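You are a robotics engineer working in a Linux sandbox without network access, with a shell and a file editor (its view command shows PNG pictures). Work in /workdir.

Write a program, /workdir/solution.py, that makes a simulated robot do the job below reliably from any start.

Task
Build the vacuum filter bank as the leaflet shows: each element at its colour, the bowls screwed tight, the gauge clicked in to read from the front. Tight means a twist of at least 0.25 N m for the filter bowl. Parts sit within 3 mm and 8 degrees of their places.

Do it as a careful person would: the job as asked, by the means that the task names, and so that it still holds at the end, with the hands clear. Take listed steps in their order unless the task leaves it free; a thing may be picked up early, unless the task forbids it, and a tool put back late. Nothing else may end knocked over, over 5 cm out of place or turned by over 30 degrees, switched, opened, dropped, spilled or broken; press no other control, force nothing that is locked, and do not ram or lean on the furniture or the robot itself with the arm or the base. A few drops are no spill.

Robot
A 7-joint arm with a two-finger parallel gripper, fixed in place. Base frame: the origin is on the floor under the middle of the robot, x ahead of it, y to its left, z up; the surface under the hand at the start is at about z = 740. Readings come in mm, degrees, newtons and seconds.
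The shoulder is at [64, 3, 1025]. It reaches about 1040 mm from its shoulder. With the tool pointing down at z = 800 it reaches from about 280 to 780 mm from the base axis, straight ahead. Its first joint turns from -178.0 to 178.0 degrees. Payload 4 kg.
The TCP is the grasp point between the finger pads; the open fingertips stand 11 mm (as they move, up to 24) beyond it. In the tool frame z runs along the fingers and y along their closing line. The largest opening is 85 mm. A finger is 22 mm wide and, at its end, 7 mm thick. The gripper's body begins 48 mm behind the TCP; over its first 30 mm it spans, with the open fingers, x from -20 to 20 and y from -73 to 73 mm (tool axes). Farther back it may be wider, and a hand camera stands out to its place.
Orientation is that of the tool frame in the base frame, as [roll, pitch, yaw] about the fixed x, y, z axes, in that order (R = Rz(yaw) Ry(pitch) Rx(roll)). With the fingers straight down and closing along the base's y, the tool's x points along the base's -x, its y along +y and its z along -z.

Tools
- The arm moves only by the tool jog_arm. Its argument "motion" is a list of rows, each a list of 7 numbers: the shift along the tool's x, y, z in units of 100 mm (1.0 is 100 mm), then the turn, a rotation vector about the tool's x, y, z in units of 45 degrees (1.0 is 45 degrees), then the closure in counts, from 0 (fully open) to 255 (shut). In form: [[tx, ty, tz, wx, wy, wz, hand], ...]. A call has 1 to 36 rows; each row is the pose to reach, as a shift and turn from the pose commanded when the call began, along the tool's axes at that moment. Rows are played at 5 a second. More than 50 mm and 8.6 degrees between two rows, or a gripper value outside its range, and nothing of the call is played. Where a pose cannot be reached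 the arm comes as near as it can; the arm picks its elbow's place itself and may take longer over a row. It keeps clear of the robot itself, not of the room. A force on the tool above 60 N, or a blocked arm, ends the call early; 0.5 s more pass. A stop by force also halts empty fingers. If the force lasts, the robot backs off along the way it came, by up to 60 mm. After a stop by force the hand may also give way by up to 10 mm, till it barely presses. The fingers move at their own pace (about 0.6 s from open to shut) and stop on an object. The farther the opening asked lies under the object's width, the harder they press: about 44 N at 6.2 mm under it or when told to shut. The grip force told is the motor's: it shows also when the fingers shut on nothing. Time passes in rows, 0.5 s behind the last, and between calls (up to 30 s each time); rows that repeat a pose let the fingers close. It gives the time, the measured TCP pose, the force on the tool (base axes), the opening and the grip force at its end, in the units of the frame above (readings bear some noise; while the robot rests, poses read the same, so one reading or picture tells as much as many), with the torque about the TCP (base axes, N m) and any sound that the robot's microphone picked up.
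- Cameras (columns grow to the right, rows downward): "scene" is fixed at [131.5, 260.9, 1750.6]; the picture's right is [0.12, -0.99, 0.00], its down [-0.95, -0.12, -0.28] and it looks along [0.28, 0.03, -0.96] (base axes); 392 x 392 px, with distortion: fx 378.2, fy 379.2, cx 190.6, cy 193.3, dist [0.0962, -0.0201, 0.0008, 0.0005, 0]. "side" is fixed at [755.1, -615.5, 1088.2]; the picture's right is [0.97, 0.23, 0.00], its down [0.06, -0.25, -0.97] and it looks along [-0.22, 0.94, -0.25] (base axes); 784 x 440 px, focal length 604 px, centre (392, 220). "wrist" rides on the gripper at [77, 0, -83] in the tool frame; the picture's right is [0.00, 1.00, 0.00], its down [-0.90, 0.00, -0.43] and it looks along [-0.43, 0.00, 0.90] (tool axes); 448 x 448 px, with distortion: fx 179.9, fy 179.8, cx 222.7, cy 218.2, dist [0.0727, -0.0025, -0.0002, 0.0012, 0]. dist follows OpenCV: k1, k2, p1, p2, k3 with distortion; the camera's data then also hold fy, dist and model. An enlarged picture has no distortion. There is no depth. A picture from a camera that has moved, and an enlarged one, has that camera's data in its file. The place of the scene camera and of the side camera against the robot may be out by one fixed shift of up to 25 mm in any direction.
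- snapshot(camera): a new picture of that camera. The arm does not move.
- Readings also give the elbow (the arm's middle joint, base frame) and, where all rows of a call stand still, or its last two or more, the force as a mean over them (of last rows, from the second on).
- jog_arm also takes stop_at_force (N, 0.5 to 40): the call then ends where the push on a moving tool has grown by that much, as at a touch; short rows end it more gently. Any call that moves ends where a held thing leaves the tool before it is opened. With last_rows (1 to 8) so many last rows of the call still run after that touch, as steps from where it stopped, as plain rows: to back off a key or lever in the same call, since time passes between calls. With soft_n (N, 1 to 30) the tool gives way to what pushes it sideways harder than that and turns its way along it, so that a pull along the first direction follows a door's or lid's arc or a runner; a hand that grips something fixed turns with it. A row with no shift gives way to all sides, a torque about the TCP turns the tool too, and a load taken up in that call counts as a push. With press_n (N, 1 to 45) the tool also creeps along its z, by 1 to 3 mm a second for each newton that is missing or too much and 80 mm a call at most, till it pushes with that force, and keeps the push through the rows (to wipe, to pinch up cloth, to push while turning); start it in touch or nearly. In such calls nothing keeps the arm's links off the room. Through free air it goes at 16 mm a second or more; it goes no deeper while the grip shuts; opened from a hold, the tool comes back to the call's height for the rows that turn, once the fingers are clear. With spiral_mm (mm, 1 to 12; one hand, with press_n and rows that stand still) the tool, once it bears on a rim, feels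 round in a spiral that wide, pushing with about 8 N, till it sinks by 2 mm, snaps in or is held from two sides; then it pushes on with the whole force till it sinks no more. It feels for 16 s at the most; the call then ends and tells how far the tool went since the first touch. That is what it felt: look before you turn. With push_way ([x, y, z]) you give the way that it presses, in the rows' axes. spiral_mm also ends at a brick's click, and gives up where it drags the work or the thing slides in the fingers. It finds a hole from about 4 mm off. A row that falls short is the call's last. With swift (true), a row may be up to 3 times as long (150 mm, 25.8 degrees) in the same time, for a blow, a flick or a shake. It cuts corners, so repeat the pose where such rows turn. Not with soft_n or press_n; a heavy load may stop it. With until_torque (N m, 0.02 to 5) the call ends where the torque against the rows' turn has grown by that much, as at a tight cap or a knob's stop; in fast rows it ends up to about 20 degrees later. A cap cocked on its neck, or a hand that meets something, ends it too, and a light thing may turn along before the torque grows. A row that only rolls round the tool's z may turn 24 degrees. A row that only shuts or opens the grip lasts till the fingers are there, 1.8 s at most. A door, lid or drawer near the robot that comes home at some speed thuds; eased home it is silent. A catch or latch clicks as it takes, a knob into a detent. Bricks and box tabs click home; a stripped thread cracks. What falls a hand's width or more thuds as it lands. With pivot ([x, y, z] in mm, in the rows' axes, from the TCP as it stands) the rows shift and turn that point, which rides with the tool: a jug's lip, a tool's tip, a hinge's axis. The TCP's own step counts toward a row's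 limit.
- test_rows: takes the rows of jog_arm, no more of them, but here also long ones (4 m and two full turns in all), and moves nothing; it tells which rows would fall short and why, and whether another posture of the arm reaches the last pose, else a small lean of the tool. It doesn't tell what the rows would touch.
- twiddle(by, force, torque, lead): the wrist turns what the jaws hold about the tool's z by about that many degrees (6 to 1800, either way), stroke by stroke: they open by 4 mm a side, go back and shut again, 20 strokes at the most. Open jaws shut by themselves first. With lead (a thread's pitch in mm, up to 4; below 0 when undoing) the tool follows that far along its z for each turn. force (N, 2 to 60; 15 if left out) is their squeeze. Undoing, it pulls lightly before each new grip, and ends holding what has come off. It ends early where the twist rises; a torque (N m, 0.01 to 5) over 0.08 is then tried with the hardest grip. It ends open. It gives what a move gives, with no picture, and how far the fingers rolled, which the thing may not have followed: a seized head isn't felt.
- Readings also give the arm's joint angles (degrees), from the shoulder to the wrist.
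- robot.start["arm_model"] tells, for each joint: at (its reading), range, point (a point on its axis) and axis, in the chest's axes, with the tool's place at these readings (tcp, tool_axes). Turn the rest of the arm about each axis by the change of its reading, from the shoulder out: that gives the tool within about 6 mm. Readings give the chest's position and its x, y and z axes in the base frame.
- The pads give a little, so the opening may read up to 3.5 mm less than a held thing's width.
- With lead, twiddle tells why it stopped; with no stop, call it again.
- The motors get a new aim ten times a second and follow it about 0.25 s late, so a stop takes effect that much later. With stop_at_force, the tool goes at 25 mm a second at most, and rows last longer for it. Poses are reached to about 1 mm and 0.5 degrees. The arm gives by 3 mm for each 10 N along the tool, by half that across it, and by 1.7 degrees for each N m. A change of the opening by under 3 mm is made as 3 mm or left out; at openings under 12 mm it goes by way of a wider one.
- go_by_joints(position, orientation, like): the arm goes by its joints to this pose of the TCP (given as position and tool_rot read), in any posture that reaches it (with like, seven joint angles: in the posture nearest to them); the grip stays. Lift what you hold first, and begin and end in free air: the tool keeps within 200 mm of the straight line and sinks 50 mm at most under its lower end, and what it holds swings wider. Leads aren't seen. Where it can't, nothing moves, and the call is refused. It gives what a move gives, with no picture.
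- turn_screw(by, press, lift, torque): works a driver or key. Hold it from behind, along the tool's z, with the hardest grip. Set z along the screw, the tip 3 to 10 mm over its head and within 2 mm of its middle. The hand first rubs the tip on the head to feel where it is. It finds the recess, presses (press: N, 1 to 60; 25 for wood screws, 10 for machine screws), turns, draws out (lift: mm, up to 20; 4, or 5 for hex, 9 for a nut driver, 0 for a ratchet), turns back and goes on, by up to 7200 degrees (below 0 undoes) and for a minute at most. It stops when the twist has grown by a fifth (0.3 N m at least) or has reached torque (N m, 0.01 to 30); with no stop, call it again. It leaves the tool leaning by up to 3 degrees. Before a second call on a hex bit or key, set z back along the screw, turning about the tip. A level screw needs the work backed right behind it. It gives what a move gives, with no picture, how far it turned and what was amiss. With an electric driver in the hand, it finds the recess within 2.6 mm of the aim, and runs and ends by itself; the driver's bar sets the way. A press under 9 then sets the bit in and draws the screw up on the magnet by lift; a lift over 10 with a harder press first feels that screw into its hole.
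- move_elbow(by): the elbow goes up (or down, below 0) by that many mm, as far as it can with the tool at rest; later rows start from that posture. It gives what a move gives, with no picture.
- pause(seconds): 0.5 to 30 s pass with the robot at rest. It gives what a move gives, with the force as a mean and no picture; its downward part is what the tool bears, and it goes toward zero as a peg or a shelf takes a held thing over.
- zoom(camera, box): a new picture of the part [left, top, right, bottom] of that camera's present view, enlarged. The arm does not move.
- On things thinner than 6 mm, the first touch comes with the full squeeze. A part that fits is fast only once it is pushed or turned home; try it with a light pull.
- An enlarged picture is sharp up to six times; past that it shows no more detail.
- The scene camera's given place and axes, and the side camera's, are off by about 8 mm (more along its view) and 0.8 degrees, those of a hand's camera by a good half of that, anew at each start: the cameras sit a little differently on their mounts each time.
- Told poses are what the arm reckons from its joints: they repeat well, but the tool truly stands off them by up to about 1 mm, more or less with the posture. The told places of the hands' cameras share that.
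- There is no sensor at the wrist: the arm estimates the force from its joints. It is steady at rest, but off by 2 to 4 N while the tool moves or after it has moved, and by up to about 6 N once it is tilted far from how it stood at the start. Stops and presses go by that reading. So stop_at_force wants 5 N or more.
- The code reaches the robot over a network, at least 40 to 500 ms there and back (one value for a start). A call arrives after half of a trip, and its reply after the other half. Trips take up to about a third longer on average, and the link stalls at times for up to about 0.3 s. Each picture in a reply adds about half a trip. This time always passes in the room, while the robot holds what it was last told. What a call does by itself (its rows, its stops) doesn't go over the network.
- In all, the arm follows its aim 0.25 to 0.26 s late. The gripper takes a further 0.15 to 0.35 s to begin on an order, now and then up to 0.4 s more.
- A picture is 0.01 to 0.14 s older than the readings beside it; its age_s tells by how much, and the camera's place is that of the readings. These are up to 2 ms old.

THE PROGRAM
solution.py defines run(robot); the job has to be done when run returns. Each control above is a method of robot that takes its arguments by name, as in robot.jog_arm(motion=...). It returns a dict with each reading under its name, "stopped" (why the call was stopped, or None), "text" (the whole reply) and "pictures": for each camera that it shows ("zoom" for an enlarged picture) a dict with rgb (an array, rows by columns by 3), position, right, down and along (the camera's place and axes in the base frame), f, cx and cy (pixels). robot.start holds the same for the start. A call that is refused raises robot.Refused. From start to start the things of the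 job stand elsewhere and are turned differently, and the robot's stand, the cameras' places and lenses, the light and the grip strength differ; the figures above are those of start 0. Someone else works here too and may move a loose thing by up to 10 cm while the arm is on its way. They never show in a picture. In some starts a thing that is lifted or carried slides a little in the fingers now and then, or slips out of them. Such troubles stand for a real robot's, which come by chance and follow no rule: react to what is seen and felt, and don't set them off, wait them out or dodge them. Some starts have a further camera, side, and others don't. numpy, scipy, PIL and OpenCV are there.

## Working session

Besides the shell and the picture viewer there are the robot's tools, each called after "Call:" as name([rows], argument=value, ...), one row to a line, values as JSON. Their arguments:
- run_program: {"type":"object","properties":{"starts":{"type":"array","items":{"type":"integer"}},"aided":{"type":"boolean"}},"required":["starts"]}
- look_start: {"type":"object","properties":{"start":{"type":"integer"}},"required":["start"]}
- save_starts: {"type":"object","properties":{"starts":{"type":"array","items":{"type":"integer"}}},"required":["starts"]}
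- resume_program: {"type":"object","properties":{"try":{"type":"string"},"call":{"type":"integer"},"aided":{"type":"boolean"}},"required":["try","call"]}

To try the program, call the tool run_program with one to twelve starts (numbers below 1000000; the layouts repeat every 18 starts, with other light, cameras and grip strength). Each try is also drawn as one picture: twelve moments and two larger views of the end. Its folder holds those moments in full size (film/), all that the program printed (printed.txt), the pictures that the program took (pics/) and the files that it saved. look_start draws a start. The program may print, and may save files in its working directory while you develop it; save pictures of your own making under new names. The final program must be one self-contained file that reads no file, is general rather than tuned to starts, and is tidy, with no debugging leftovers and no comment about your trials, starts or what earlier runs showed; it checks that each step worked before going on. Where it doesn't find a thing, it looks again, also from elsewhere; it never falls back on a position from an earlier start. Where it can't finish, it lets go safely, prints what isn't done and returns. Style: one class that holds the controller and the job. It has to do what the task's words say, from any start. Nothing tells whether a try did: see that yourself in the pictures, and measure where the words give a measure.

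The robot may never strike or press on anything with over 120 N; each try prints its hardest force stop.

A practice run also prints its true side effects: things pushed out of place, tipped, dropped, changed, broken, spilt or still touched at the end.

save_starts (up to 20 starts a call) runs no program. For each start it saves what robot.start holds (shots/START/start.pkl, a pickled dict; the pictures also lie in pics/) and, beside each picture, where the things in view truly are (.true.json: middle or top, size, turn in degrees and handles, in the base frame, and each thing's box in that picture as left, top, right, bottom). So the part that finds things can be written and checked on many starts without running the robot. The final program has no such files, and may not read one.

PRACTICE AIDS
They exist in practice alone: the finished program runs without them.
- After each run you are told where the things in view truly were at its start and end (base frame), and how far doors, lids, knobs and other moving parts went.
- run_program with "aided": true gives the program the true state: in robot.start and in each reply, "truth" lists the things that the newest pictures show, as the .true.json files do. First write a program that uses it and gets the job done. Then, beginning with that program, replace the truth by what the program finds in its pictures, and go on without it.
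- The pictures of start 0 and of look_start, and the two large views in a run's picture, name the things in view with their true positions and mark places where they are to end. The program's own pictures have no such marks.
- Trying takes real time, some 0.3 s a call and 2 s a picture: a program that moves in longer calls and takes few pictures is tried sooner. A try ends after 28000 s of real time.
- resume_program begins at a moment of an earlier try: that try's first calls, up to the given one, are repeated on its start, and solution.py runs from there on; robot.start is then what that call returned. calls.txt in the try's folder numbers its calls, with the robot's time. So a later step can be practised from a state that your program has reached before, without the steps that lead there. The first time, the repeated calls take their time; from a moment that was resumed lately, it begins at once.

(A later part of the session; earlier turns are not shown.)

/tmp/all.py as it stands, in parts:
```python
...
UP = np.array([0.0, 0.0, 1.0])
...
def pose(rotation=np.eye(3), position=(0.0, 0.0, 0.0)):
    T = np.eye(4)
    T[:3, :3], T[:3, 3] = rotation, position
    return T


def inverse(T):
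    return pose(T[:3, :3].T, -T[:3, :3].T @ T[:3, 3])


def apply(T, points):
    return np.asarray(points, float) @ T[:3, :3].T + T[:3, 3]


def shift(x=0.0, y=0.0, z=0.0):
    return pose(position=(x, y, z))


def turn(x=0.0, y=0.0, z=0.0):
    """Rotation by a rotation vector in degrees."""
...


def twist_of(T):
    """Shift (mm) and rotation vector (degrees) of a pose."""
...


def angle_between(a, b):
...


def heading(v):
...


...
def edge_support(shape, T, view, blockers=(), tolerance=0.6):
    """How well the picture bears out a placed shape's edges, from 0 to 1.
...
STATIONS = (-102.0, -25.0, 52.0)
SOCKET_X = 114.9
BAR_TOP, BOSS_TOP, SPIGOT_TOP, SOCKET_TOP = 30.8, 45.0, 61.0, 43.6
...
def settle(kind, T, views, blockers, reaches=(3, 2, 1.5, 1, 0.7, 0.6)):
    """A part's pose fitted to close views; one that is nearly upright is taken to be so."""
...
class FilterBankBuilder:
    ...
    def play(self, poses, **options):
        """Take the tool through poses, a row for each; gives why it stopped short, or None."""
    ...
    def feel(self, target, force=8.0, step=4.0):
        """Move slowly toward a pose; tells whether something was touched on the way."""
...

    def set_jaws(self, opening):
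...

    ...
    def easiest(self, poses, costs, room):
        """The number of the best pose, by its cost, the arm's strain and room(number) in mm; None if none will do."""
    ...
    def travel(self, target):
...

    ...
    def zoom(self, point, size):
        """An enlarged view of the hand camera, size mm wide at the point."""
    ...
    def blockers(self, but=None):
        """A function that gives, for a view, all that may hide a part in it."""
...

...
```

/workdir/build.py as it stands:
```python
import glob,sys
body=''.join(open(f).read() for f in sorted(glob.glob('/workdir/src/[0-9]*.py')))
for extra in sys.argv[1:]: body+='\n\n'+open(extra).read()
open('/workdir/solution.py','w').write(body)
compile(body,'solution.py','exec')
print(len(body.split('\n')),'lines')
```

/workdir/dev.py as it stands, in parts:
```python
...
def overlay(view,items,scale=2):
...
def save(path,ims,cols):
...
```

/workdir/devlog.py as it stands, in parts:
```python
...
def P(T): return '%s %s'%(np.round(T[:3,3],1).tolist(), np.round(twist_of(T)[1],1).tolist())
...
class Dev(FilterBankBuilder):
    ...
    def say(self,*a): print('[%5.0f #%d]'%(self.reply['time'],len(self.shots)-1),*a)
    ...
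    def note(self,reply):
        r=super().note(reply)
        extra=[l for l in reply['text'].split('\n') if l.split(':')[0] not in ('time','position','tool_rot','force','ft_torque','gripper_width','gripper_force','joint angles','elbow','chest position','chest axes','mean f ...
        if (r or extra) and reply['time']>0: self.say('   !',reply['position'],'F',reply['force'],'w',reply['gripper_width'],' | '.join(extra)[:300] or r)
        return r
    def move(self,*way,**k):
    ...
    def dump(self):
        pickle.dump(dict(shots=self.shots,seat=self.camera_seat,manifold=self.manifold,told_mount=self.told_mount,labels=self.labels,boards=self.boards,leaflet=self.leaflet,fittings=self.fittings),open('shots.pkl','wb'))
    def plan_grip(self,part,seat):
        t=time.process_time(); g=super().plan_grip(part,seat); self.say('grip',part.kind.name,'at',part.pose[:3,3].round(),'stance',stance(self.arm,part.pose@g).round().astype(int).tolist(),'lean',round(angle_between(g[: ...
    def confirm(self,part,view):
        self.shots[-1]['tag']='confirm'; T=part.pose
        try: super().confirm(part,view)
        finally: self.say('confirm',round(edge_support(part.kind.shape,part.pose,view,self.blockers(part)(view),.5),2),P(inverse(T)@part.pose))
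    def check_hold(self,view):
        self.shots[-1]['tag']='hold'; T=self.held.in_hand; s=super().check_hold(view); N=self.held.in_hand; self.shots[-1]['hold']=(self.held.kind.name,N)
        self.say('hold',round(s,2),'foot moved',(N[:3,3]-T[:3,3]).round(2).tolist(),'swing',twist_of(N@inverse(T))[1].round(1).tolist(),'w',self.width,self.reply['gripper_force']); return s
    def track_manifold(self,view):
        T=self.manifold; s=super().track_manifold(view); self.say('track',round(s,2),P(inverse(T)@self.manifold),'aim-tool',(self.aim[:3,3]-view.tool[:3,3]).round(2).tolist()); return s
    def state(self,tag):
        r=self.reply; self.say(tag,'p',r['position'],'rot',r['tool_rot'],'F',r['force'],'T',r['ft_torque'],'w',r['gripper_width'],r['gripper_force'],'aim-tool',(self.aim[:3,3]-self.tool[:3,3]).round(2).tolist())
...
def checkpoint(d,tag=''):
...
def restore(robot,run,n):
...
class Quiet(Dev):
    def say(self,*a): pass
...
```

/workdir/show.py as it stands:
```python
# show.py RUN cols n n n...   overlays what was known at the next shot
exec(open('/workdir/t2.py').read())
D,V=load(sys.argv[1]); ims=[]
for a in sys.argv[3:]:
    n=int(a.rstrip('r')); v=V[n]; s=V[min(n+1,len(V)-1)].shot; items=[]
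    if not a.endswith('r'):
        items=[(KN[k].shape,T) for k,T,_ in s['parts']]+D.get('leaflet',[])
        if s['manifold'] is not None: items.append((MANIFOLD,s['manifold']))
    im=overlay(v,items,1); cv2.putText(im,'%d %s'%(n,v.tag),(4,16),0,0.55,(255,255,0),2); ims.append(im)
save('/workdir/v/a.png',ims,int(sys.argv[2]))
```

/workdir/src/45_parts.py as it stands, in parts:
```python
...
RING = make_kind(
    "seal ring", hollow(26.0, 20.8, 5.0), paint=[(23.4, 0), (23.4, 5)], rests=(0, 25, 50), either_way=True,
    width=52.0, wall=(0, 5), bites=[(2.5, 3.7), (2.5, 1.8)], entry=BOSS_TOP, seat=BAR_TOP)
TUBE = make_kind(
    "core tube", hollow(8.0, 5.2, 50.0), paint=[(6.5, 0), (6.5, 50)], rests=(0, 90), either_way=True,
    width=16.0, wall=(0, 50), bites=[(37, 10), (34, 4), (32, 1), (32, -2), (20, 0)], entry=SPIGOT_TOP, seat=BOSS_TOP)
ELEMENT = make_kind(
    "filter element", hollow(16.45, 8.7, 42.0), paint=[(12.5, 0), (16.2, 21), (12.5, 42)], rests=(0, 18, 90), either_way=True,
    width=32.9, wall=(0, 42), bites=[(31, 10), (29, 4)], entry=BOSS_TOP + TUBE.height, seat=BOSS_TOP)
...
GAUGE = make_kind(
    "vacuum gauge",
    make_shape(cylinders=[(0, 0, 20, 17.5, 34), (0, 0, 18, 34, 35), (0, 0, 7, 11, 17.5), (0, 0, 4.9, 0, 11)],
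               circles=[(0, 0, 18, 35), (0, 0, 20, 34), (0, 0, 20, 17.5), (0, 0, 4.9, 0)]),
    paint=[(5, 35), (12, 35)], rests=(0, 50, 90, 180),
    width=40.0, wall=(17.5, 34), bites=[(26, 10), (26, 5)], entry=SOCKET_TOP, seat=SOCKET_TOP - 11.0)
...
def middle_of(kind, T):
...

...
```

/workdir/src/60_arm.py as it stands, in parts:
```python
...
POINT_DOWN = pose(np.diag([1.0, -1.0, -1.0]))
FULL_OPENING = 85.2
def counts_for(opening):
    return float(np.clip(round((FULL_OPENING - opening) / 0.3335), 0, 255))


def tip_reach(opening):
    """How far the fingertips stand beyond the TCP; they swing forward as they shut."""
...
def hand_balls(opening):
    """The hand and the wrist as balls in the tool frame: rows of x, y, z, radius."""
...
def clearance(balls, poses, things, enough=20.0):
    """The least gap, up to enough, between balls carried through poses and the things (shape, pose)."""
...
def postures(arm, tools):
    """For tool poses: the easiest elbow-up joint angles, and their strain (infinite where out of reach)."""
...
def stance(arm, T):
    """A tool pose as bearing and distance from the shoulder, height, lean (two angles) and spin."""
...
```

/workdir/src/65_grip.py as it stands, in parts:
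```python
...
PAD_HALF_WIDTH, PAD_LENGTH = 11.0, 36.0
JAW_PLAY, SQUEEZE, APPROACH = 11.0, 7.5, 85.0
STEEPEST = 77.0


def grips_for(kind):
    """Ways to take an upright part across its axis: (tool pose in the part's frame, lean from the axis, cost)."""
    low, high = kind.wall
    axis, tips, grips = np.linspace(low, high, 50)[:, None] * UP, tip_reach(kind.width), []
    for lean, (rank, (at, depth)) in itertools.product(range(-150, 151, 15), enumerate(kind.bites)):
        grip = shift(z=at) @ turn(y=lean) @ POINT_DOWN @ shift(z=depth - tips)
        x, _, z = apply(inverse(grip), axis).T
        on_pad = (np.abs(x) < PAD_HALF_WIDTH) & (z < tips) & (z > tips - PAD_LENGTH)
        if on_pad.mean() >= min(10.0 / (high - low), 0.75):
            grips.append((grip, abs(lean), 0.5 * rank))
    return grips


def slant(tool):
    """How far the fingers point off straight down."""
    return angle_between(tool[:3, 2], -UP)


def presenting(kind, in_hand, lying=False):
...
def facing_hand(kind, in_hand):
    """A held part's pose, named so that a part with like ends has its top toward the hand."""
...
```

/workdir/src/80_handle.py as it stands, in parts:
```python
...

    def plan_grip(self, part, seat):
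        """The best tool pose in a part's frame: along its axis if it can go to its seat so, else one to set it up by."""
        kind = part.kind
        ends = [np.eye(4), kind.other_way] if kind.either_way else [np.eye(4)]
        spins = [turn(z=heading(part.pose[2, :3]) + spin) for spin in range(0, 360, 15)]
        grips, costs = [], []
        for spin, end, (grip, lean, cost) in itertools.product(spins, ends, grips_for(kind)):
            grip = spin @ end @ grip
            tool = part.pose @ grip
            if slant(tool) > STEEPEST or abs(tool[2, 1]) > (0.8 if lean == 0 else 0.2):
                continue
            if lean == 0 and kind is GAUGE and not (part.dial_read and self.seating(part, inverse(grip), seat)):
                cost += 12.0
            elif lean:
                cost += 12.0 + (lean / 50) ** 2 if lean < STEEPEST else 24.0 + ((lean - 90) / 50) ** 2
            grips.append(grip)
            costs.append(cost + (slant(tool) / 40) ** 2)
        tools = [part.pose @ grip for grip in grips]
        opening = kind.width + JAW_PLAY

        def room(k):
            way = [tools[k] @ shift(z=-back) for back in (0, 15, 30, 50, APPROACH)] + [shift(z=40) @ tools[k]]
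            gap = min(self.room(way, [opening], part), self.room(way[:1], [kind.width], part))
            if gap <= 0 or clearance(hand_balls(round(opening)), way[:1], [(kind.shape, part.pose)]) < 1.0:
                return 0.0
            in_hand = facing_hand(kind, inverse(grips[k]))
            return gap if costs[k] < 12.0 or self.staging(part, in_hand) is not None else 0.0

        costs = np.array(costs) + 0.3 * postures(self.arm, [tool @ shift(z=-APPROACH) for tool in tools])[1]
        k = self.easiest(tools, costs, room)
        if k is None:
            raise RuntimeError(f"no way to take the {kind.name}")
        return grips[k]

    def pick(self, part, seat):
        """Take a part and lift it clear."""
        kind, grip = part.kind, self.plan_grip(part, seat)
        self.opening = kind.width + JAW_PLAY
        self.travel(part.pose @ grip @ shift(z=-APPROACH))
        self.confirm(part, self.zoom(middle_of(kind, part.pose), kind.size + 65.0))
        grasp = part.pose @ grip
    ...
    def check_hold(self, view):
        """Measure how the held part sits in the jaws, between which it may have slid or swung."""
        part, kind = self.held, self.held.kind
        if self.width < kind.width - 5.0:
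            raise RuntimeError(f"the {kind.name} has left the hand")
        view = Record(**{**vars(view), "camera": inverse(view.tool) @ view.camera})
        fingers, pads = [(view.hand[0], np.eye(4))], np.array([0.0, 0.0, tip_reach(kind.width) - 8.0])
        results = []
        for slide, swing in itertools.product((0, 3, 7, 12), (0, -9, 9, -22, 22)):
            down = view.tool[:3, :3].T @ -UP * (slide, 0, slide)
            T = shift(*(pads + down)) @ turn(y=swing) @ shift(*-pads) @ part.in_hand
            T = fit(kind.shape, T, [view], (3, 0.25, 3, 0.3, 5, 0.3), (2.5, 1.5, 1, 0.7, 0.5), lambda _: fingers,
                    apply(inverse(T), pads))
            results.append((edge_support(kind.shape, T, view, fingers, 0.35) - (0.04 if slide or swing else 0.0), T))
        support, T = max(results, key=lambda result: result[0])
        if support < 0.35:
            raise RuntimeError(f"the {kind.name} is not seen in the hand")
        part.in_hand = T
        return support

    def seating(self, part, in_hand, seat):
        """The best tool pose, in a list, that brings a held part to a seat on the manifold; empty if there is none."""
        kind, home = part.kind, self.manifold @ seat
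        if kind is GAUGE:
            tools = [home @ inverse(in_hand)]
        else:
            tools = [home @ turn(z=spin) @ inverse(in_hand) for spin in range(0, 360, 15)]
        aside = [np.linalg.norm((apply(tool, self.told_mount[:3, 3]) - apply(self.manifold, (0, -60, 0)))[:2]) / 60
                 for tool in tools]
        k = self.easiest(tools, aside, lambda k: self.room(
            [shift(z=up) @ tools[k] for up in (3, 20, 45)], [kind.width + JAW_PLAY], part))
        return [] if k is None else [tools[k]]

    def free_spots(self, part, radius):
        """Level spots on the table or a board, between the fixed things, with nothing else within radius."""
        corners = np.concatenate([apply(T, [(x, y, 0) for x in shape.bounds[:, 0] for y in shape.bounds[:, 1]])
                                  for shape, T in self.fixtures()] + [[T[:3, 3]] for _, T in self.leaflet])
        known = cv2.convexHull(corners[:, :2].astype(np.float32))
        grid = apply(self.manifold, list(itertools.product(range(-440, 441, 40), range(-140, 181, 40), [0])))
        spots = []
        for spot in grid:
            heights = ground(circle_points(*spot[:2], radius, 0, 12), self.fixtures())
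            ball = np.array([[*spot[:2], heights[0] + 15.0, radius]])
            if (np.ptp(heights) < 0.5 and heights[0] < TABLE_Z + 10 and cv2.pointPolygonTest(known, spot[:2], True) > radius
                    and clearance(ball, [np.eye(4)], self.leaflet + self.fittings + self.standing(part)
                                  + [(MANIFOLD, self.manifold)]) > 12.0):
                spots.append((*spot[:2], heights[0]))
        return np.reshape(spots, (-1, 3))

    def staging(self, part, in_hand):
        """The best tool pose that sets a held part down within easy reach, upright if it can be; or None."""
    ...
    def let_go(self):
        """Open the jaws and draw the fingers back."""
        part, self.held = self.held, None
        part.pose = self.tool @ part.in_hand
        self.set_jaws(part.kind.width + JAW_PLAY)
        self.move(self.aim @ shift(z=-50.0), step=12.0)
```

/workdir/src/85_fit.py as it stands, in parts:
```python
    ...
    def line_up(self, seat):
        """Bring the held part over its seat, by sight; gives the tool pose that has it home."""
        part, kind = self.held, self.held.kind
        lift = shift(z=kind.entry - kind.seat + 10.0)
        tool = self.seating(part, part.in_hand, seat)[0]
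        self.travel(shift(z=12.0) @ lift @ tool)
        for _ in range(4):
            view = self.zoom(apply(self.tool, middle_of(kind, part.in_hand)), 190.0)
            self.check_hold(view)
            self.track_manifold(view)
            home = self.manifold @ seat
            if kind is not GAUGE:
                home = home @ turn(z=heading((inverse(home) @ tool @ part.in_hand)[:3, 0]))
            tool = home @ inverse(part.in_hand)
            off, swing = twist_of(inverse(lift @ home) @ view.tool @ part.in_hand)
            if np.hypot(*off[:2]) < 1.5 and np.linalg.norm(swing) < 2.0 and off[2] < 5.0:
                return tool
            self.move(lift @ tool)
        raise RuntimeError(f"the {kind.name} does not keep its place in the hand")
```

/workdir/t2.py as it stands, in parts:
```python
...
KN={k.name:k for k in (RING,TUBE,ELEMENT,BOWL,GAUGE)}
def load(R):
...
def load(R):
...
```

```bash
cd /workdir
python3 - <<'E'
import re
p='/workdir/src/65_grip.py'; s=open(p).read()
old=s[s.index('def grips_for(kind):'):s.index('def slant(tool):')]
new='''def grips_for(kind):
    """Ways to take an upright part: the tool's pose in the part's frame, its lean from the axis, a cost, the width
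    between the pads, and how far over its seat the part is when the fingertips can go no deeper."""
    low, high = kind.wall
    axis, tips, grips = np.linspace(low, high, 50)[:, None] * UP, tip_reach(kind.width), []
    for lean, (rank, (at, depth)) in itertools.product([0] if kind is RING else range(-150, 151, 15), enumerate(kind.bites)):
        T = shift(z=at) @ turn(y=lean) @ POINT_DOWN @ shift(z=depth - tips)
        x, _, z = apply(inverse(T), axis).T
        on_pad = (np.abs(x) < PAD_HALF_WIDTH) & (z < tips) & (z > tips - PAD_LENGTH)
        if on_pad.mean() >= min(10.0 / (high - low), 0.75):
            grips.append(Record(pose=T, lean=abs(lean), cost=0.5 * rank, width=kind.width, short=max(0.0, depth - at)))
    if kind is RING:
        grips += [Record(pose=shift(0, side * RING_WALL_RADIUS, 0.3 + tip_reach(RING_WALL)) @ POINT_DOWN, lean=0, cost=6.0,
                         width=RING_WALL, short=BOSS_TOP - BAR_TOP) for side in (-1, 1)]
    return grips


'''
s=s.replace(old,new).replace("STEEPEST = 77.0\n","STEEPEST = 77.0\nRING_WALL, RING_WALL_RADIUS = 8.2, 21.8\n")
open(p,'w').write(s)
p='/workdir/src/45_parts.py'; s=open(p).read()
s=s.replace("bites=[(2.5, 3.7), (2.5, 1.8)]","bites=[(2.5, 10.5), (2.5, 7.5)]")
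open(p,'w').write(s)

p='/workdir/src/80_handle.py'; s=open(p).read()
old=s[s.index('    def plan_grip(self'):s.index('    def confirm(self')]
new='''    def plan_grip(self, part, seat):
        """The best grip for a part: along its axis if it can go to its seat so, else one to set it up by."""
        kind = part.kind
        ends = [np.eye(4), kind.other_way] if kind.either_way else [np.eye(4)]
        spins = [turn(z=heading(part.pose[2, :3]) + spin) for spin in range(0, 360, 15)]
        grips = []
        for spin, end, grip in itertools.product(spins, ends, grips_for(kind)):
            grip = Record(**{**vars(grip), "pose": spin @ end @ grip.pose, "direct": grip.lean == 0})
            tool = part.pose @ grip.pose
            if slant(tool) > STEEPEST or abs(tool[2, 1]) > (0.8 if grip.direct else 0.2):
                continue
            if grip.direct and kind is GAUGE:
                grip.direct = part.dial_read and self.seating(part, grip, inverse(grip.pose), seat) is not None
            if not grip.direct:
                grip.cost += 12.0 + (grip.lean / 50) ** 2 if grip.lean < STEEPEST else 24.0 + ((grip.lean - 90) / 50) ** 2
            grip.cost += (slant(tool) / 40) ** 2
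            grips.append(grip)
        tools = [part.pose @ grip.pose for grip in grips]

        def room(k):
            grip, opening = grips[k], grips[k].width + JAW_PLAY
            way = [tools[k] @ shift(z=-back) for back in (0, 15, 30, 50, APPROACH)] + [shift(z=40) @ tools[k]]
            gap = min(self.room(way, [opening], part), self.room(way[:1], [grip.width], part))
            if gap <= 0 or (kind is not RING and clearance(hand_balls(round(opening)), way[:1], [(kind.shape, part.pose)]) < 1):
                return 0.0
            return gap if grip.direct or self.staging(part, facing_hand(kind, inverse(grip.pose))) is not None else 0.0

        strain = postures(self.arm, [tool @ shift(z=-APPROACH) for tool in tools])[1]
        k = self.easiest(tools, [grip.cost for grip in grips] + 0.3 * strain, room)
        if k is None:
            raise RuntimeError(f"no way to take the {kind.name}")
        return grips[k]

    def pick(self, part, seat):
        """Take a part and lift it clear."""
        kind, grip = part.kind, self.plan_grip(part, seat)
        self.opening = grip.width + JAW_PLAY
        self.travel(part.pose @ grip.pose @ shift(z=-APPROACH))
        self.confirm(part, self.zoom(middle_of(kind, part.pose), kind.size + 65.0))
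        grasp = part.pose @ grip.pose
        self.move(grasp @ shift(z=8.0 - APPROACH))
        self.retreat = self.aim
        if self.feel(grasp):
            self.parts.remove(part)
            raise RuntimeError(f"the hand met something on its way to the {kind.name}")
        if kind is RING and grip.width == kind.width:
            self.pinch(grip.width)
        else:
            self.set_jaws(grip.width - SQUEEZE)
        if abs(self.width - grip.width + 1.0) > 4.0:
            self.parts.remove(part)
            raise RuntimeError(f"the jaws did not shut on the {kind.name}")
        part.grip, part.in_hand = grip, facing_hand(kind, inverse(self.tool) @ part.pose)
        part.in_hand[1, 3] += middle_of(kind, inverse(grip.pose))[1] - middle_of(kind, part.in_hand)[1]
        self.held, self.retreat = part, None
        if self.feel(shift(z=25.0) @ self.aim, force=15.0):
            raise RuntimeError(f"the {kind.name} did not come up")

    def pinch(self, width):
        """Shut the jaws on a soft ring so lightly that it stays round; squashed, it would work its way out of them."""
        opening = width - 0.15
        for _ in range(16):
            self.set_jaws(opening)
            force = np.mean([self.reply["gripper_force"]] + [self.robot.pause(seconds=0.5)["gripper_force"] for _ in range(3)])
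            if 0.45 < force < 1.2:
                return
            opening += np.clip((force - 0.8) / 7.0, -0.2, 0.5) - (0.1 if force < 0.2 else 0.0)
            self.set_jaws(width + 5.0)
        raise RuntimeError("no light hold on the ring")

'''
s=s.replace(old,new)
s=s.replace("if self.width < kind.width - 5.0:","if self.width < part.grip.width - 5.0:")
s=s.replace("tip_reach(kind.width) - 8.0])","tip_reach(part.grip.width) - 8.0])")
old=s[s.index('    def seating(self'):s.index('    def free_spots(self')]
new='''    def seating(self, part, grip, in_hand, seat):
        """The best tool pose that has a held part at a seat on the manifold, or None."""
        kind, home = part.kind, self.manifold @ seat
        tools = [home @ turn(z=spin) @ inverse(in_hand) for spin in ([0] if kind is GAUGE else range(0, 360, 15))]
        aside = [np.linalg.norm((apply(tool, self.told_mount[:3, 3]) - apply(self.manifold, (0, -60, 0)))[:2]) / 60
                 for tool in tools]
        k = self.easiest(tools, aside, lambda k: self.room(
            [shift(z=grip.short + up) @ tools[k] for up in (3, 20, 45)], [grip.width + JAW_PLAY], part))
        return None if k is None else tools[k]

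'''
s=s.replace(old,new)
s=s.replace("self.set_jaws(part.kind.width + JAW_PLAY)","self.set_jaws(part.grip.width + JAW_PLAY)")
open(p,'w').write(s)
p='/workdir/src/85_fit.py'; s=open(p).read()
s=s.replace("tool = self.seating(part, part.in_hand, seat)[0]","tool = self.seating(part, part.grip, part.in_hand, seat)")
s=s.replace("lift = shift(z=kind.entry - kind.seat + 10.0)","lift = shift(z=(SPIGOT_TOP if kind is RING else kind.entry) - kind.seat + 10.0)")
open(p,'w').write(s)
p='/workdir/src/60_arm.py'; s=open(p).read()
s=s.replace("return float(np.clip(round((FULL_OPENING - opening) / 0.3335), 0, 255))","return float(np.clip((FULL_OPENING - opening) / 0.3335, 0, 255))")
open(p,'w').write(s)
p='/workdir/devlog.py'; s=open(p).read()
s=s.replace("stance(self.arm,part.pose@g).round().astype(int).tolist(),'lean',round(angle_between(g[:3,2],-UP))","stance(self.arm,part.pose@g.pose).round().astype(int).tolist(),'lean',g.lean,'w',g.width,g.direct")
s=s.replace("    def state(self,tag):","    def pinch(self,width):\n        n=self.robot.n; super().pinch(width); self.say('pinch tries',(self.robot.n-n+1)//5,'opening',round(self.opening,2),'w',self.width)\n    def state(self,tag):")
s=s.replace("'foot moved',(N[:3,3]-T[:3,3]).round(2).tolist()","'foot moved',(N[:3,3]-T[:3,3]).round(2).tolist(),'y',middle_of(self.held.kind,N)[1].round(2)")
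open(p,'w').write(s)
E
cat > exp9.py <<'E'
def rel(d,tool):
    m,r=twist_of(inverse(tool)@d.tool); return 'off %s rot %s F %s T %s w %s/%s'%(m.round(1).tolist(),r.round(1).tolist(),d.reply['force'],d.reply['ft_torque'],d.width,d.reply['gripper_force'])
def run(robot):
    d=restore(robot,'017_start10',88)
    try:
        for kind in (RING,TUBE,ELEMENT):
            for k,x in enumerate(STATIONS if kind is not GAUGE else [SOCKET_X]):
                part=[p for p in d.parts if p.kind is kind and not p.placed and p.station in (None,k)][0]
                seat=shift(x,0,kind.seat)
                d.pick(part,seat); tool=d.line_up(seat)
                d.move(shift(z=kind.entry-kind.seat+4)@tool); d.say('pre',rel(d,tool))
                t=d.feel(shift(z=part.grip.short+1 if kind is RING else -2)@tool,8.0,2.5); d.say('in',t,rel(d,tool))
                if k==0 and kind is not RING:
                    for i in range(6):
                        d.play([shift(z=-1.5)@d.aim]*3); d.say(' push',rel(d,tool))
                        if d.reply['force'][2]>22: break
                    d.play([shift(z=1)@d.tool]*3); d.say(' relax',rel(d,tool))
                d.let_go(); part.placed=True; part.pose=d.manifold@seat
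                v=d.zoom(middle_of(kind,part.pose),110); d.shots[-1]['tag']='after'
                T=settle(kind,part.pose,[v],d.blockers(part)); d.say('after',P(inverse(part.pose)@T),edge_support(kind.shape,T,v,d.blockers(part)(v),.5))
            checkpoint(d,kind.name)
    except Exception: traceback.print_exc()
    d.dump()
E
python3 build.py devlog.py exp9.py
```

```text
1461 lines
```

Call:
resume_program(try="017_start10", call=88)

```text
start 10: the program ran to its end; ended at 526 s after 168 calls; force stops 0; side effects: bank core1 is still touched; picture: runs/024_start10/film.png
truly, at the start (base frame, mm): filter manifold middle [447.0, -92.0, 770.0], turned -95.0 degrees; seal ring middle [382.0, 305.0, 760.0], turned 90.0 degrees; core tube middle [330.0, 304.0, 773.0], turned 171.0 degrees; white filter element middle [512.0, 167.0, 769.0], turned 44.0 degrees; seal ring middle [382.0, 220.0, 760.0], turned 90.0 degrees; core tube middle [456.0, 220.0, 773.0], turned 90.0 degrees; yellow filter element middle [531.0, 340.0, 769.0], turned 50.0 degrees; seal ring middle [382.0, 135.0, 760.0], turned 90.0 degrees; core tube middle [630.0, 66.0, 765.0], turned 76.0 degrees; green filter element middle [528.0, 220.0, 769.0], turned 90.0 degrees; filter bowl middle [503.0, -315.0, 782.0], turned 90.0 degrees; filter bowl middle [503.0, -400.0, 782.0], turned 90.0 degrees; filter bowl middle [503.0, -485.0, 782.0], turned 90.0 degrees; vacuum gauge middle [398.0, -400.0, 768.0], turned -90.0 degrees; parts board middle [448.0, 220.0, 750.0], turned -90.0 degrees; leaflet middle [783.0, -86.0, 873.0], turned -87.0 degrees
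truly, at the end (base frame, mm): filter manifold middle [447.0, -92.0, 770.0], turned -95.0 degrees; seal ring middle [442.0, -143.0, 781.0], turned 177.0 degrees; core tube middle [330.0, 304.0, 773.0], turned 171.0 degrees; white filter element middle [512.0, 167.0, 769.0], turned 44.0 degrees; seal ring middle [456.0, 9.0, 779.0], turned -39.0 degrees; core tube middle [457.0, 9.0, 848.0], turned -49.0 degrees; yellow filter element middle [531.0, 340.0, 769.0], turned 50.0 degrees; seal ring middle [450.0, -68.0, 772.0], turned -68.0 degrees; core tube middle [630.0, 66.0, 765.0], turned 76.0 degrees; green filter element middle [528.0, 220.0, 769.0], turned 90.0 degrees; filter bowl middle [503.0, -315.0, 782.0], turned 90.0 degrees; filter bowl middle [503.0, -400.0, 782.0], turned 90.0 degrees; filter bowl middle [503.0, -485.0, 782.0], turned 90.0 degrees; vacuum gauge middle [398.0, -400.0, 768.0], turned -90.0 degrees; parts board middle [448.0, 220.0, 750.0], turned -90.0 degrees; leaflet middle [783.0, -86.0, 873.0], turned -87.0 degrees
-0.0, 0.0, 0.0] [0.0, 0.0, 0.0]
[  394 #4] pinch tries 4 opening 51.58 w 52.1
[  407 #5] hold 0.52 foot moved [-1.55, -0.52, 2.47] y -0.52 swing [0.1, -1.6, -0.0] w 52.1 0.1
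[  407 #5] track 0.87 [0.4, 0.5, -0.3] [-0.0, 0.0, 0.0] aim-tool [0.74, -1.71, 0.69]
[  409 #6] hold 0.68 foot moved [0.47, -0.4, -0.66] y -0.92 swing [0.1, 0.4, 0.0] w 52.1 0.4
[  409 #6] track 0.9 [0.4, 0.0, 0.2] [-0.0, 0.0, -0.0] aim-tool [0.26, -1.05, 0.81]
[  411 #6] pre off [0.9, 1.1, -17.5] rot [-0.2, 0.3, -0.0] F [1.0, 0.6, 0.2] T [0.02, 0.16, 0.05] w 52.1/0.8
[  413 #6] in False off [0.3, 1.2, -6.0] rot [-0.1, 0.3, 0.1] F [1.4, -1.8, 0.9] T [0.0, 0.08, 0.2] w 52.1/1.6
[  417 #7] after [0.4, 0.4, -1.3] [-0.1, 0.1, 0.0] 0.7529480833880509
[  417 #7] grip seal ring at [382. 305. 757.] stance [43, 444, 773, 0, 0, -3] lean 0 w 52.0 True 0.1s
[  426 #8] confirm 0.74 [-0.0, 0.0, 0.1] [0.0, -0.0, -0.0]
[  480 #8] pinch tries 8 opening 51.23 w 51.7
[  492 #9] hold 0.5 foot moved [-1.41, -0.41, 3.07] y -0.41 swing [0.0, -1.8, -0.0] w 51.7 0.5
[  492 #9] track 0.88 [0.1, 0.1, -0.0] [-0.0, -0.0, 0.0] aim-tool [-0.29, -1.11, 0.93]
[  494 #10] hold 0.58 foot moved [-0.37, -0.34, 0.5] y -0.74 swing [0.1, -1.0, 0.0] w 51.7 0.2
[  494 #10] track 0.85 [-0.2, -0.4, -0.1] [-0.0, -0.0, 0.0] aim-tool [0.01, -1.12, 0.89]
[  496 #10] pre off [1.9, 0.1, -17.2] rot [0.1, 0.3, -0.1] F [0.4, 0.6, 0.7] T [-0.06, -0.05, 0.14] w 51.7/0.5
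[  498 #10] in False off [1.0, 0.1, -4.9] rot [0.1, 0.3, -0.1] F [2.7, -1.1, 0.8] T [0.13, 0.37, 0.07] w 51.7/0.4
[  502 #11] after [-1.0, -1.1, 2.5] [-5.6, 4.3, -0.0] 0.5898468673394173
[  502 #11] checkpoint 248 seal ring
[  502 #11] grip core tube at [456. 220. 747.] stance [29, 453, 799, 0, 0, 7] lean 0 w 16.0 True 0.3s
[  508 #12] confirm 0.56 [-0.1, 0.2, -0.1] [0.0, 0.0, 0.0]
Traceback (most recent call last):
  File "solution.py", line 1447, in run
    d.pick(part,seat); tool=d.line_up(seat)
                            ~~~~~~~~~^^^^^^
  File "solution.py", line 1339, in line_up
    self.check_hold(view)
    ~~~~~~~~~~~~~~~^^^^^^
  File "solution.py", line 1398, in check_hold
    self.shots[-1]['tag']='hold'; T=self.held.in_hand; s=super().check_hold(view); N=self.held.in_hand; self.shots[-1]['hold']=(self.held.kind.name,N)
                                                         ~~~~~~~~~~~~~~~~~~^^^^^^
  File "solution.py", line 1242, in check_hold
    raise RuntimeError(f"the {kind.name} is not seen in the hand")
RuntimeError: the core tube is not seen in the hand
```

```bash
cd /workdir; cat runs/024_start10/printed.txt | head -20; cat t2.py; python3 show.py 024_start10 4 1r 2r 3r 5r 7r 9r 11r 13r
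```

```text
[  252 #-1] grip seal ring at [382. 220. 757.] stance [34, 390, 773, 0, 0, -25] lean 0 w 52.0 True 0.2s
[  256 #0] confirm 0.76 [-0.0, -0.0, 0.1] [-0.0, 0.0, -0.0]
[  337 #0] pinch tries 12 opening 50.62 w 51.3
[  349 #1] hold 0.49 foot moved [-1.62, -0.49, 2.65] y -0.49 swing [0.0, -2.0, -0.0] w 51.3 0.7
[  349 #1] track 0.91 [-0.1, -0.2, 0.1] [-0.0, 0.0, -0.0] aim-tool [0.86, -1.16, 0.35]
[  351 #2] hold 0.64 foot moved [1.16, -0.5, -1.49] y -0.98 swing [0.1, 1.0, 0.0] w 51.3 0.5
[  351 #2] track 0.92 [-0.3, -0.0, -0.0] [-0.0, 0.0, 0.0] aim-tool [0.83, -1.4, 0.75]
[  353 #2] pre off [0.3, 1.3, -18.0] rot [-0.4, -0.2, -0.1] F [2.0, 0.9, -0.2] T [-0.06, 0.21, -0.01] w 51.3/0.2
[  356 #2] in False off [-0.4, 0.8, -5.8] rot [-0.3, -0.2, -0.1] F [2.2, 0.0, 0.0] T [-0.02, 0.15, 0.16] w 50.9/0.2
[  360 #3] after [-0.2, -0.1, -0.3] [-2.7, -6.4, 0.0] 0.5325056299924478
[  360 #3] grip seal ring at [382. 135. 757.] stance [23, 349, 772, 0, 0, -24] lean 0 w 52.0 True 0.2s
[  365 #4] confirm 0.8 [-0.0, 0.0, 0.0] [0.0, 0.0, 0.0]
[  394 #4] pinch tries 4 opening 51.58 w 52.1
[  407 #5] hold 0.52 foot moved [-1.55, -0.52, 2.47] y -0.52 swing [0.1, -1.6, -0.0] w 52.1 0.1
[  407 #5] track 0.87 [0.4, 0.5, -0.3] [-0.0, 0.0, 0.0] aim-tool [0.74, -1.71, 0.69]
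[  409 #6] hold 0.68 foot moved [0.47, -0.4, -0.66] y -0.92 swing [0.1, 0.4, 0.0] w 52.1 0.4
[  409 #6] track 0.9 [0.4, 0.0, 0.2] [-0.0, 0.0, -0.0] aim-tool [0.26, -1.05, 0.81]
[  411 #6] pre off [0.9, 1.1, -17.5] rot [-0.2, 0.3, -0.0] F [1.0, 0.6, 0.2] T [0.02, 0.16, 0.05] w 52.1/0.8
[  413 #6] in False off [0.3, 1.2, -6.0] rot [-0.1, 0.3, 0.1] F [1.4, -1.8, 0.9] T [0.0, 0.08, 0.2] w 52.1/1.6
[  417 #7] after [0.4, 0.4, -1.3] [-0.1, 0.1, 0.0] 0.7529480833880509
exec(open('/workdir/dev.py').read())
KN={k.name:k for k in (RING,TUBE,ELEMENT,BOWL,GAUGE)}
def load(R):
    if not R.startswith('runs'): R=glob.glob('/workdir/runs/'+R)[-1]
    D=pickle.load(open(R+'/shots.pkl','rb')); V=[]
    for s in D['shots']:
        v=make_view(s['pic'],told_camera(s['pic'])@D['seat']); v.told=told_camera(s['pic']); v.tag=s['tag']; v.tool=v.told@inverse(D['told_mount']); v.hand=(hand_shape(s['width']),v.tool); v.shot=s; V.append(v)
    return D,V
_load=load
def load(R):
    D,V=_load(R)
    D['fittings']=[(RING_STANDS if len(s.cylinders)>2 else GAUGE_BLOCK,T) for s,T in D.get('fittings',[])]
    return D,V
```

View /workdir/v/a.png

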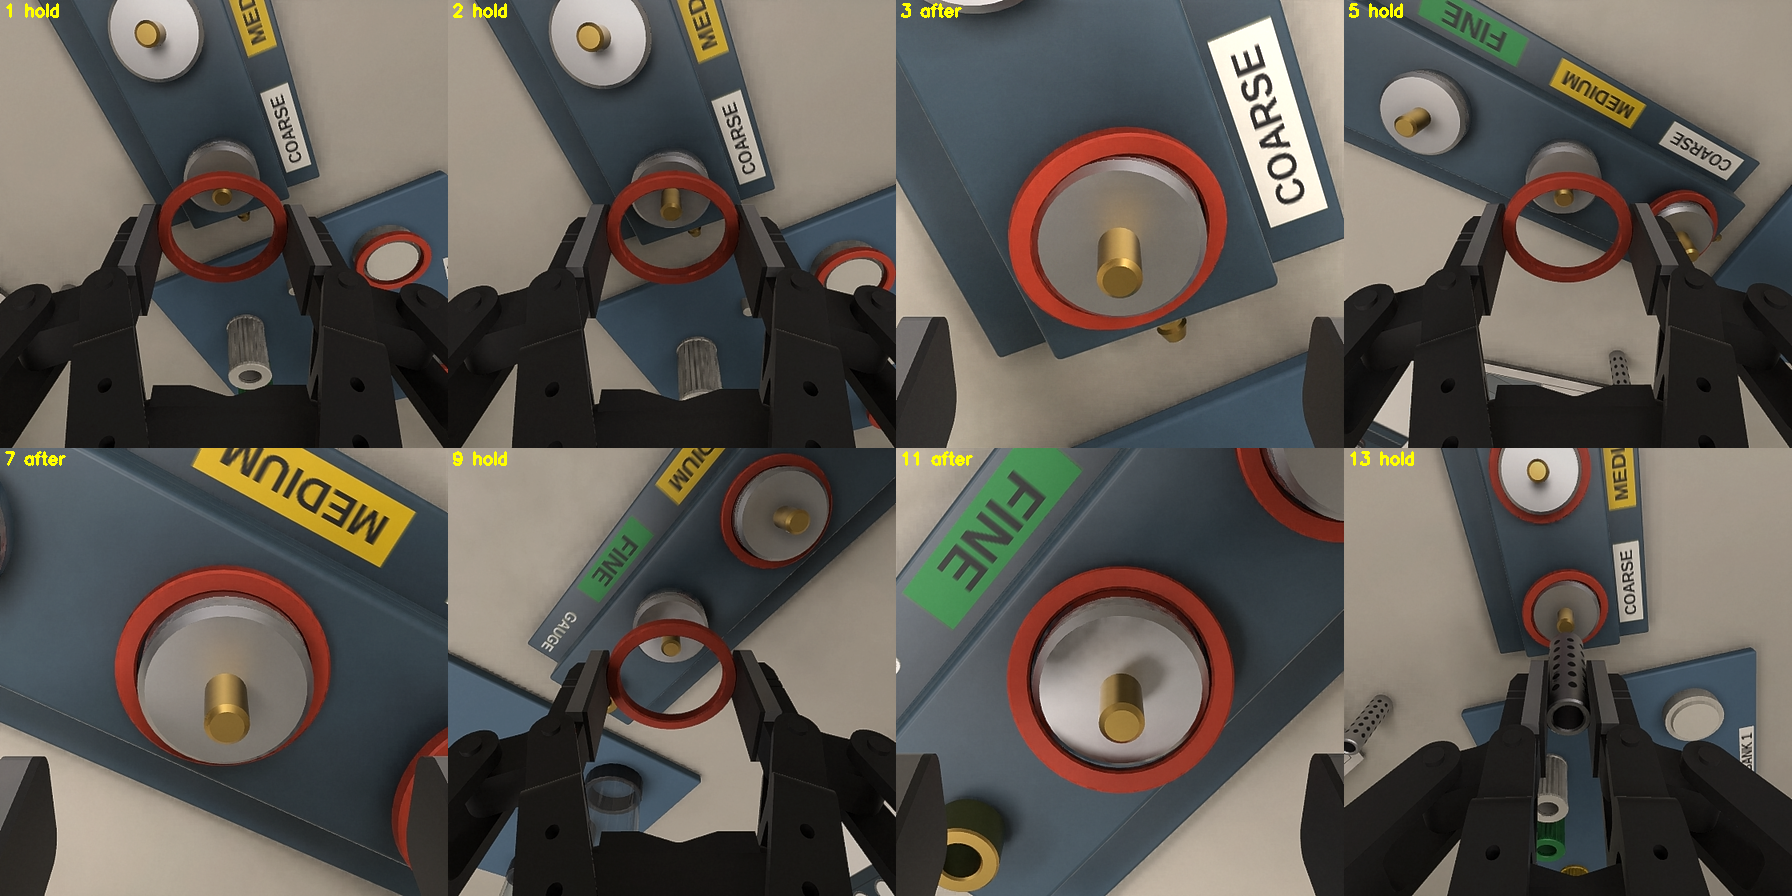

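```bash
cd /workdir; cat dev.py; cat > t7.py <<'E'
exec(open('/workdir/t2.py').read())
D,V=load('024_start10'); ims=[]
for n,box in ((13,(160,170,290,300)),(2,(150,160,290,300)),(11,(100,110,350,360))):
    v=V[n]; s=v.shot
    items=[]
    if s['held']:
        k,T=s.get('hold',s['held']); items=[(KN[k].shape,v.tool@T)]
    for it in ([],items):
        sc=4; im=overlay(v,it,sc)[box[1]*sc:box[3]*sc,box[0]*sc:box[2]*sc]; ims.append(cv2.resize(im,(560,560)))
save('/workdir/v/a.png',[ims[0],ims[2],ims[4],ims[1],ims[3]],3)
E
python3 t7.py
```

```text
import pickle,glob,sys
from scipy.optimize import least_squares
open('/tmp/all.py','w').write(''.join(open(f).read() for f in sorted(glob.glob('/workdir/src/[0-9]*.py'))))
exec(compile(open('/tmp/all.py').read(),'/tmp/all.py','exec'))
def overlay(view,items,scale=2):
    im=cv2.resize(np.clip(view.rgb*(150/np.percentile(view.rgb,85)),0,255).astype(np.uint8),None,fx=scale,fy=scale,interpolation=cv2.INTER_CUBIC)
    for shape,T in items:
        P,Tn,vis=outline(shape,apply(inverse(T),view.camera[:3,3]))
        for u in project(view,apply(T,P[vis])):
            if np.abs(u).max()<5000: cv2.circle(im,tuple(int(round(x)) for x in (u+0.5)*scale-0.5),1,(255,0,255),-1)
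    return im
def save(path,ims,cols):
    h=max(i.shape[0] for i in ims); w=max(i.shape[1] for i in ims); rows=(len(ims)+cols-1)//cols
    W=np.zeros((h*rows,w*cols,3),np.uint8)
    for k,i in enumerate(ims): W[h*(k//cols):h*(k//cols)+i.shape[0],w*(k%cols):w*(k%cols)+i.shape[1]]=i
    cv2.imwrite(path,W[...,::-1])
def dimfit(views,build,par,free,reaches,verbose=True):
    """par: dict; build(par)->list of (shape,T,view indices); camera correction in par c0..c5"""
    told=[v.told for v in views]
    def cam(p,i): return told[i]@shift(p['c0'],p['c1'],p['c2'])@turn(p['c3'],p['c4'],p['c5'])
    for reach in reaches:
        obs=[]
        for i,v in enumerate(views): v.camera=cam(par,i)
        for k,(shape,T,idx) in enumerate(build(par)):
            for i in idx:
                v=views[i]; eye=apply(inverse(T),v.camera[:3,3]); P,Tn,vis=outline(shape,eye)
                px,n=edge_normals(v,apply(T,P),Tn@T[:3,:3].T); vis&=inside(v,px,8)
                if vis.sum()<3: continue
                ppm=v.focal[0]/np.linalg.norm(eye)
                off,w=nearest_edges(v,px[vis],n[vis],max(2,reach*ppm))
                obs.append((k,i,vis,px[vis]+off[:,None]*n[vis],n[vis],w/ppm))
        def res(x):
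            p=dict(par); p.update(zip(free,x)); B=build(p); out=[]
            for k,i,vis,tg,n,w in obs:
                shape,T,_=B[k]; c=cam(p,i); P,_,_=outline(shape,apply(inverse(T),c[:3,3]))
                out.append(((project(views[i],apply(T,P[vis]),c)-tg)*n).sum(1)*w)
            return np.concatenate(out+[0.003*(x-x0)])
        x0=np.array([par[f] for f in free],float)
        r=least_squares(lambda d:res(x0+d),0*x0,loss='cauchy',f_scale=max(0.12,reach/4),max_nfev=8); par.update(zip(free,x0+np.clip(r.x,-reach,reach)))
        if verbose: print(reach,'med',np.median(np.abs(r.fun)).round(3))
    for i,v in enumerate(views): v.camera=cam(par,i)
    return par
```

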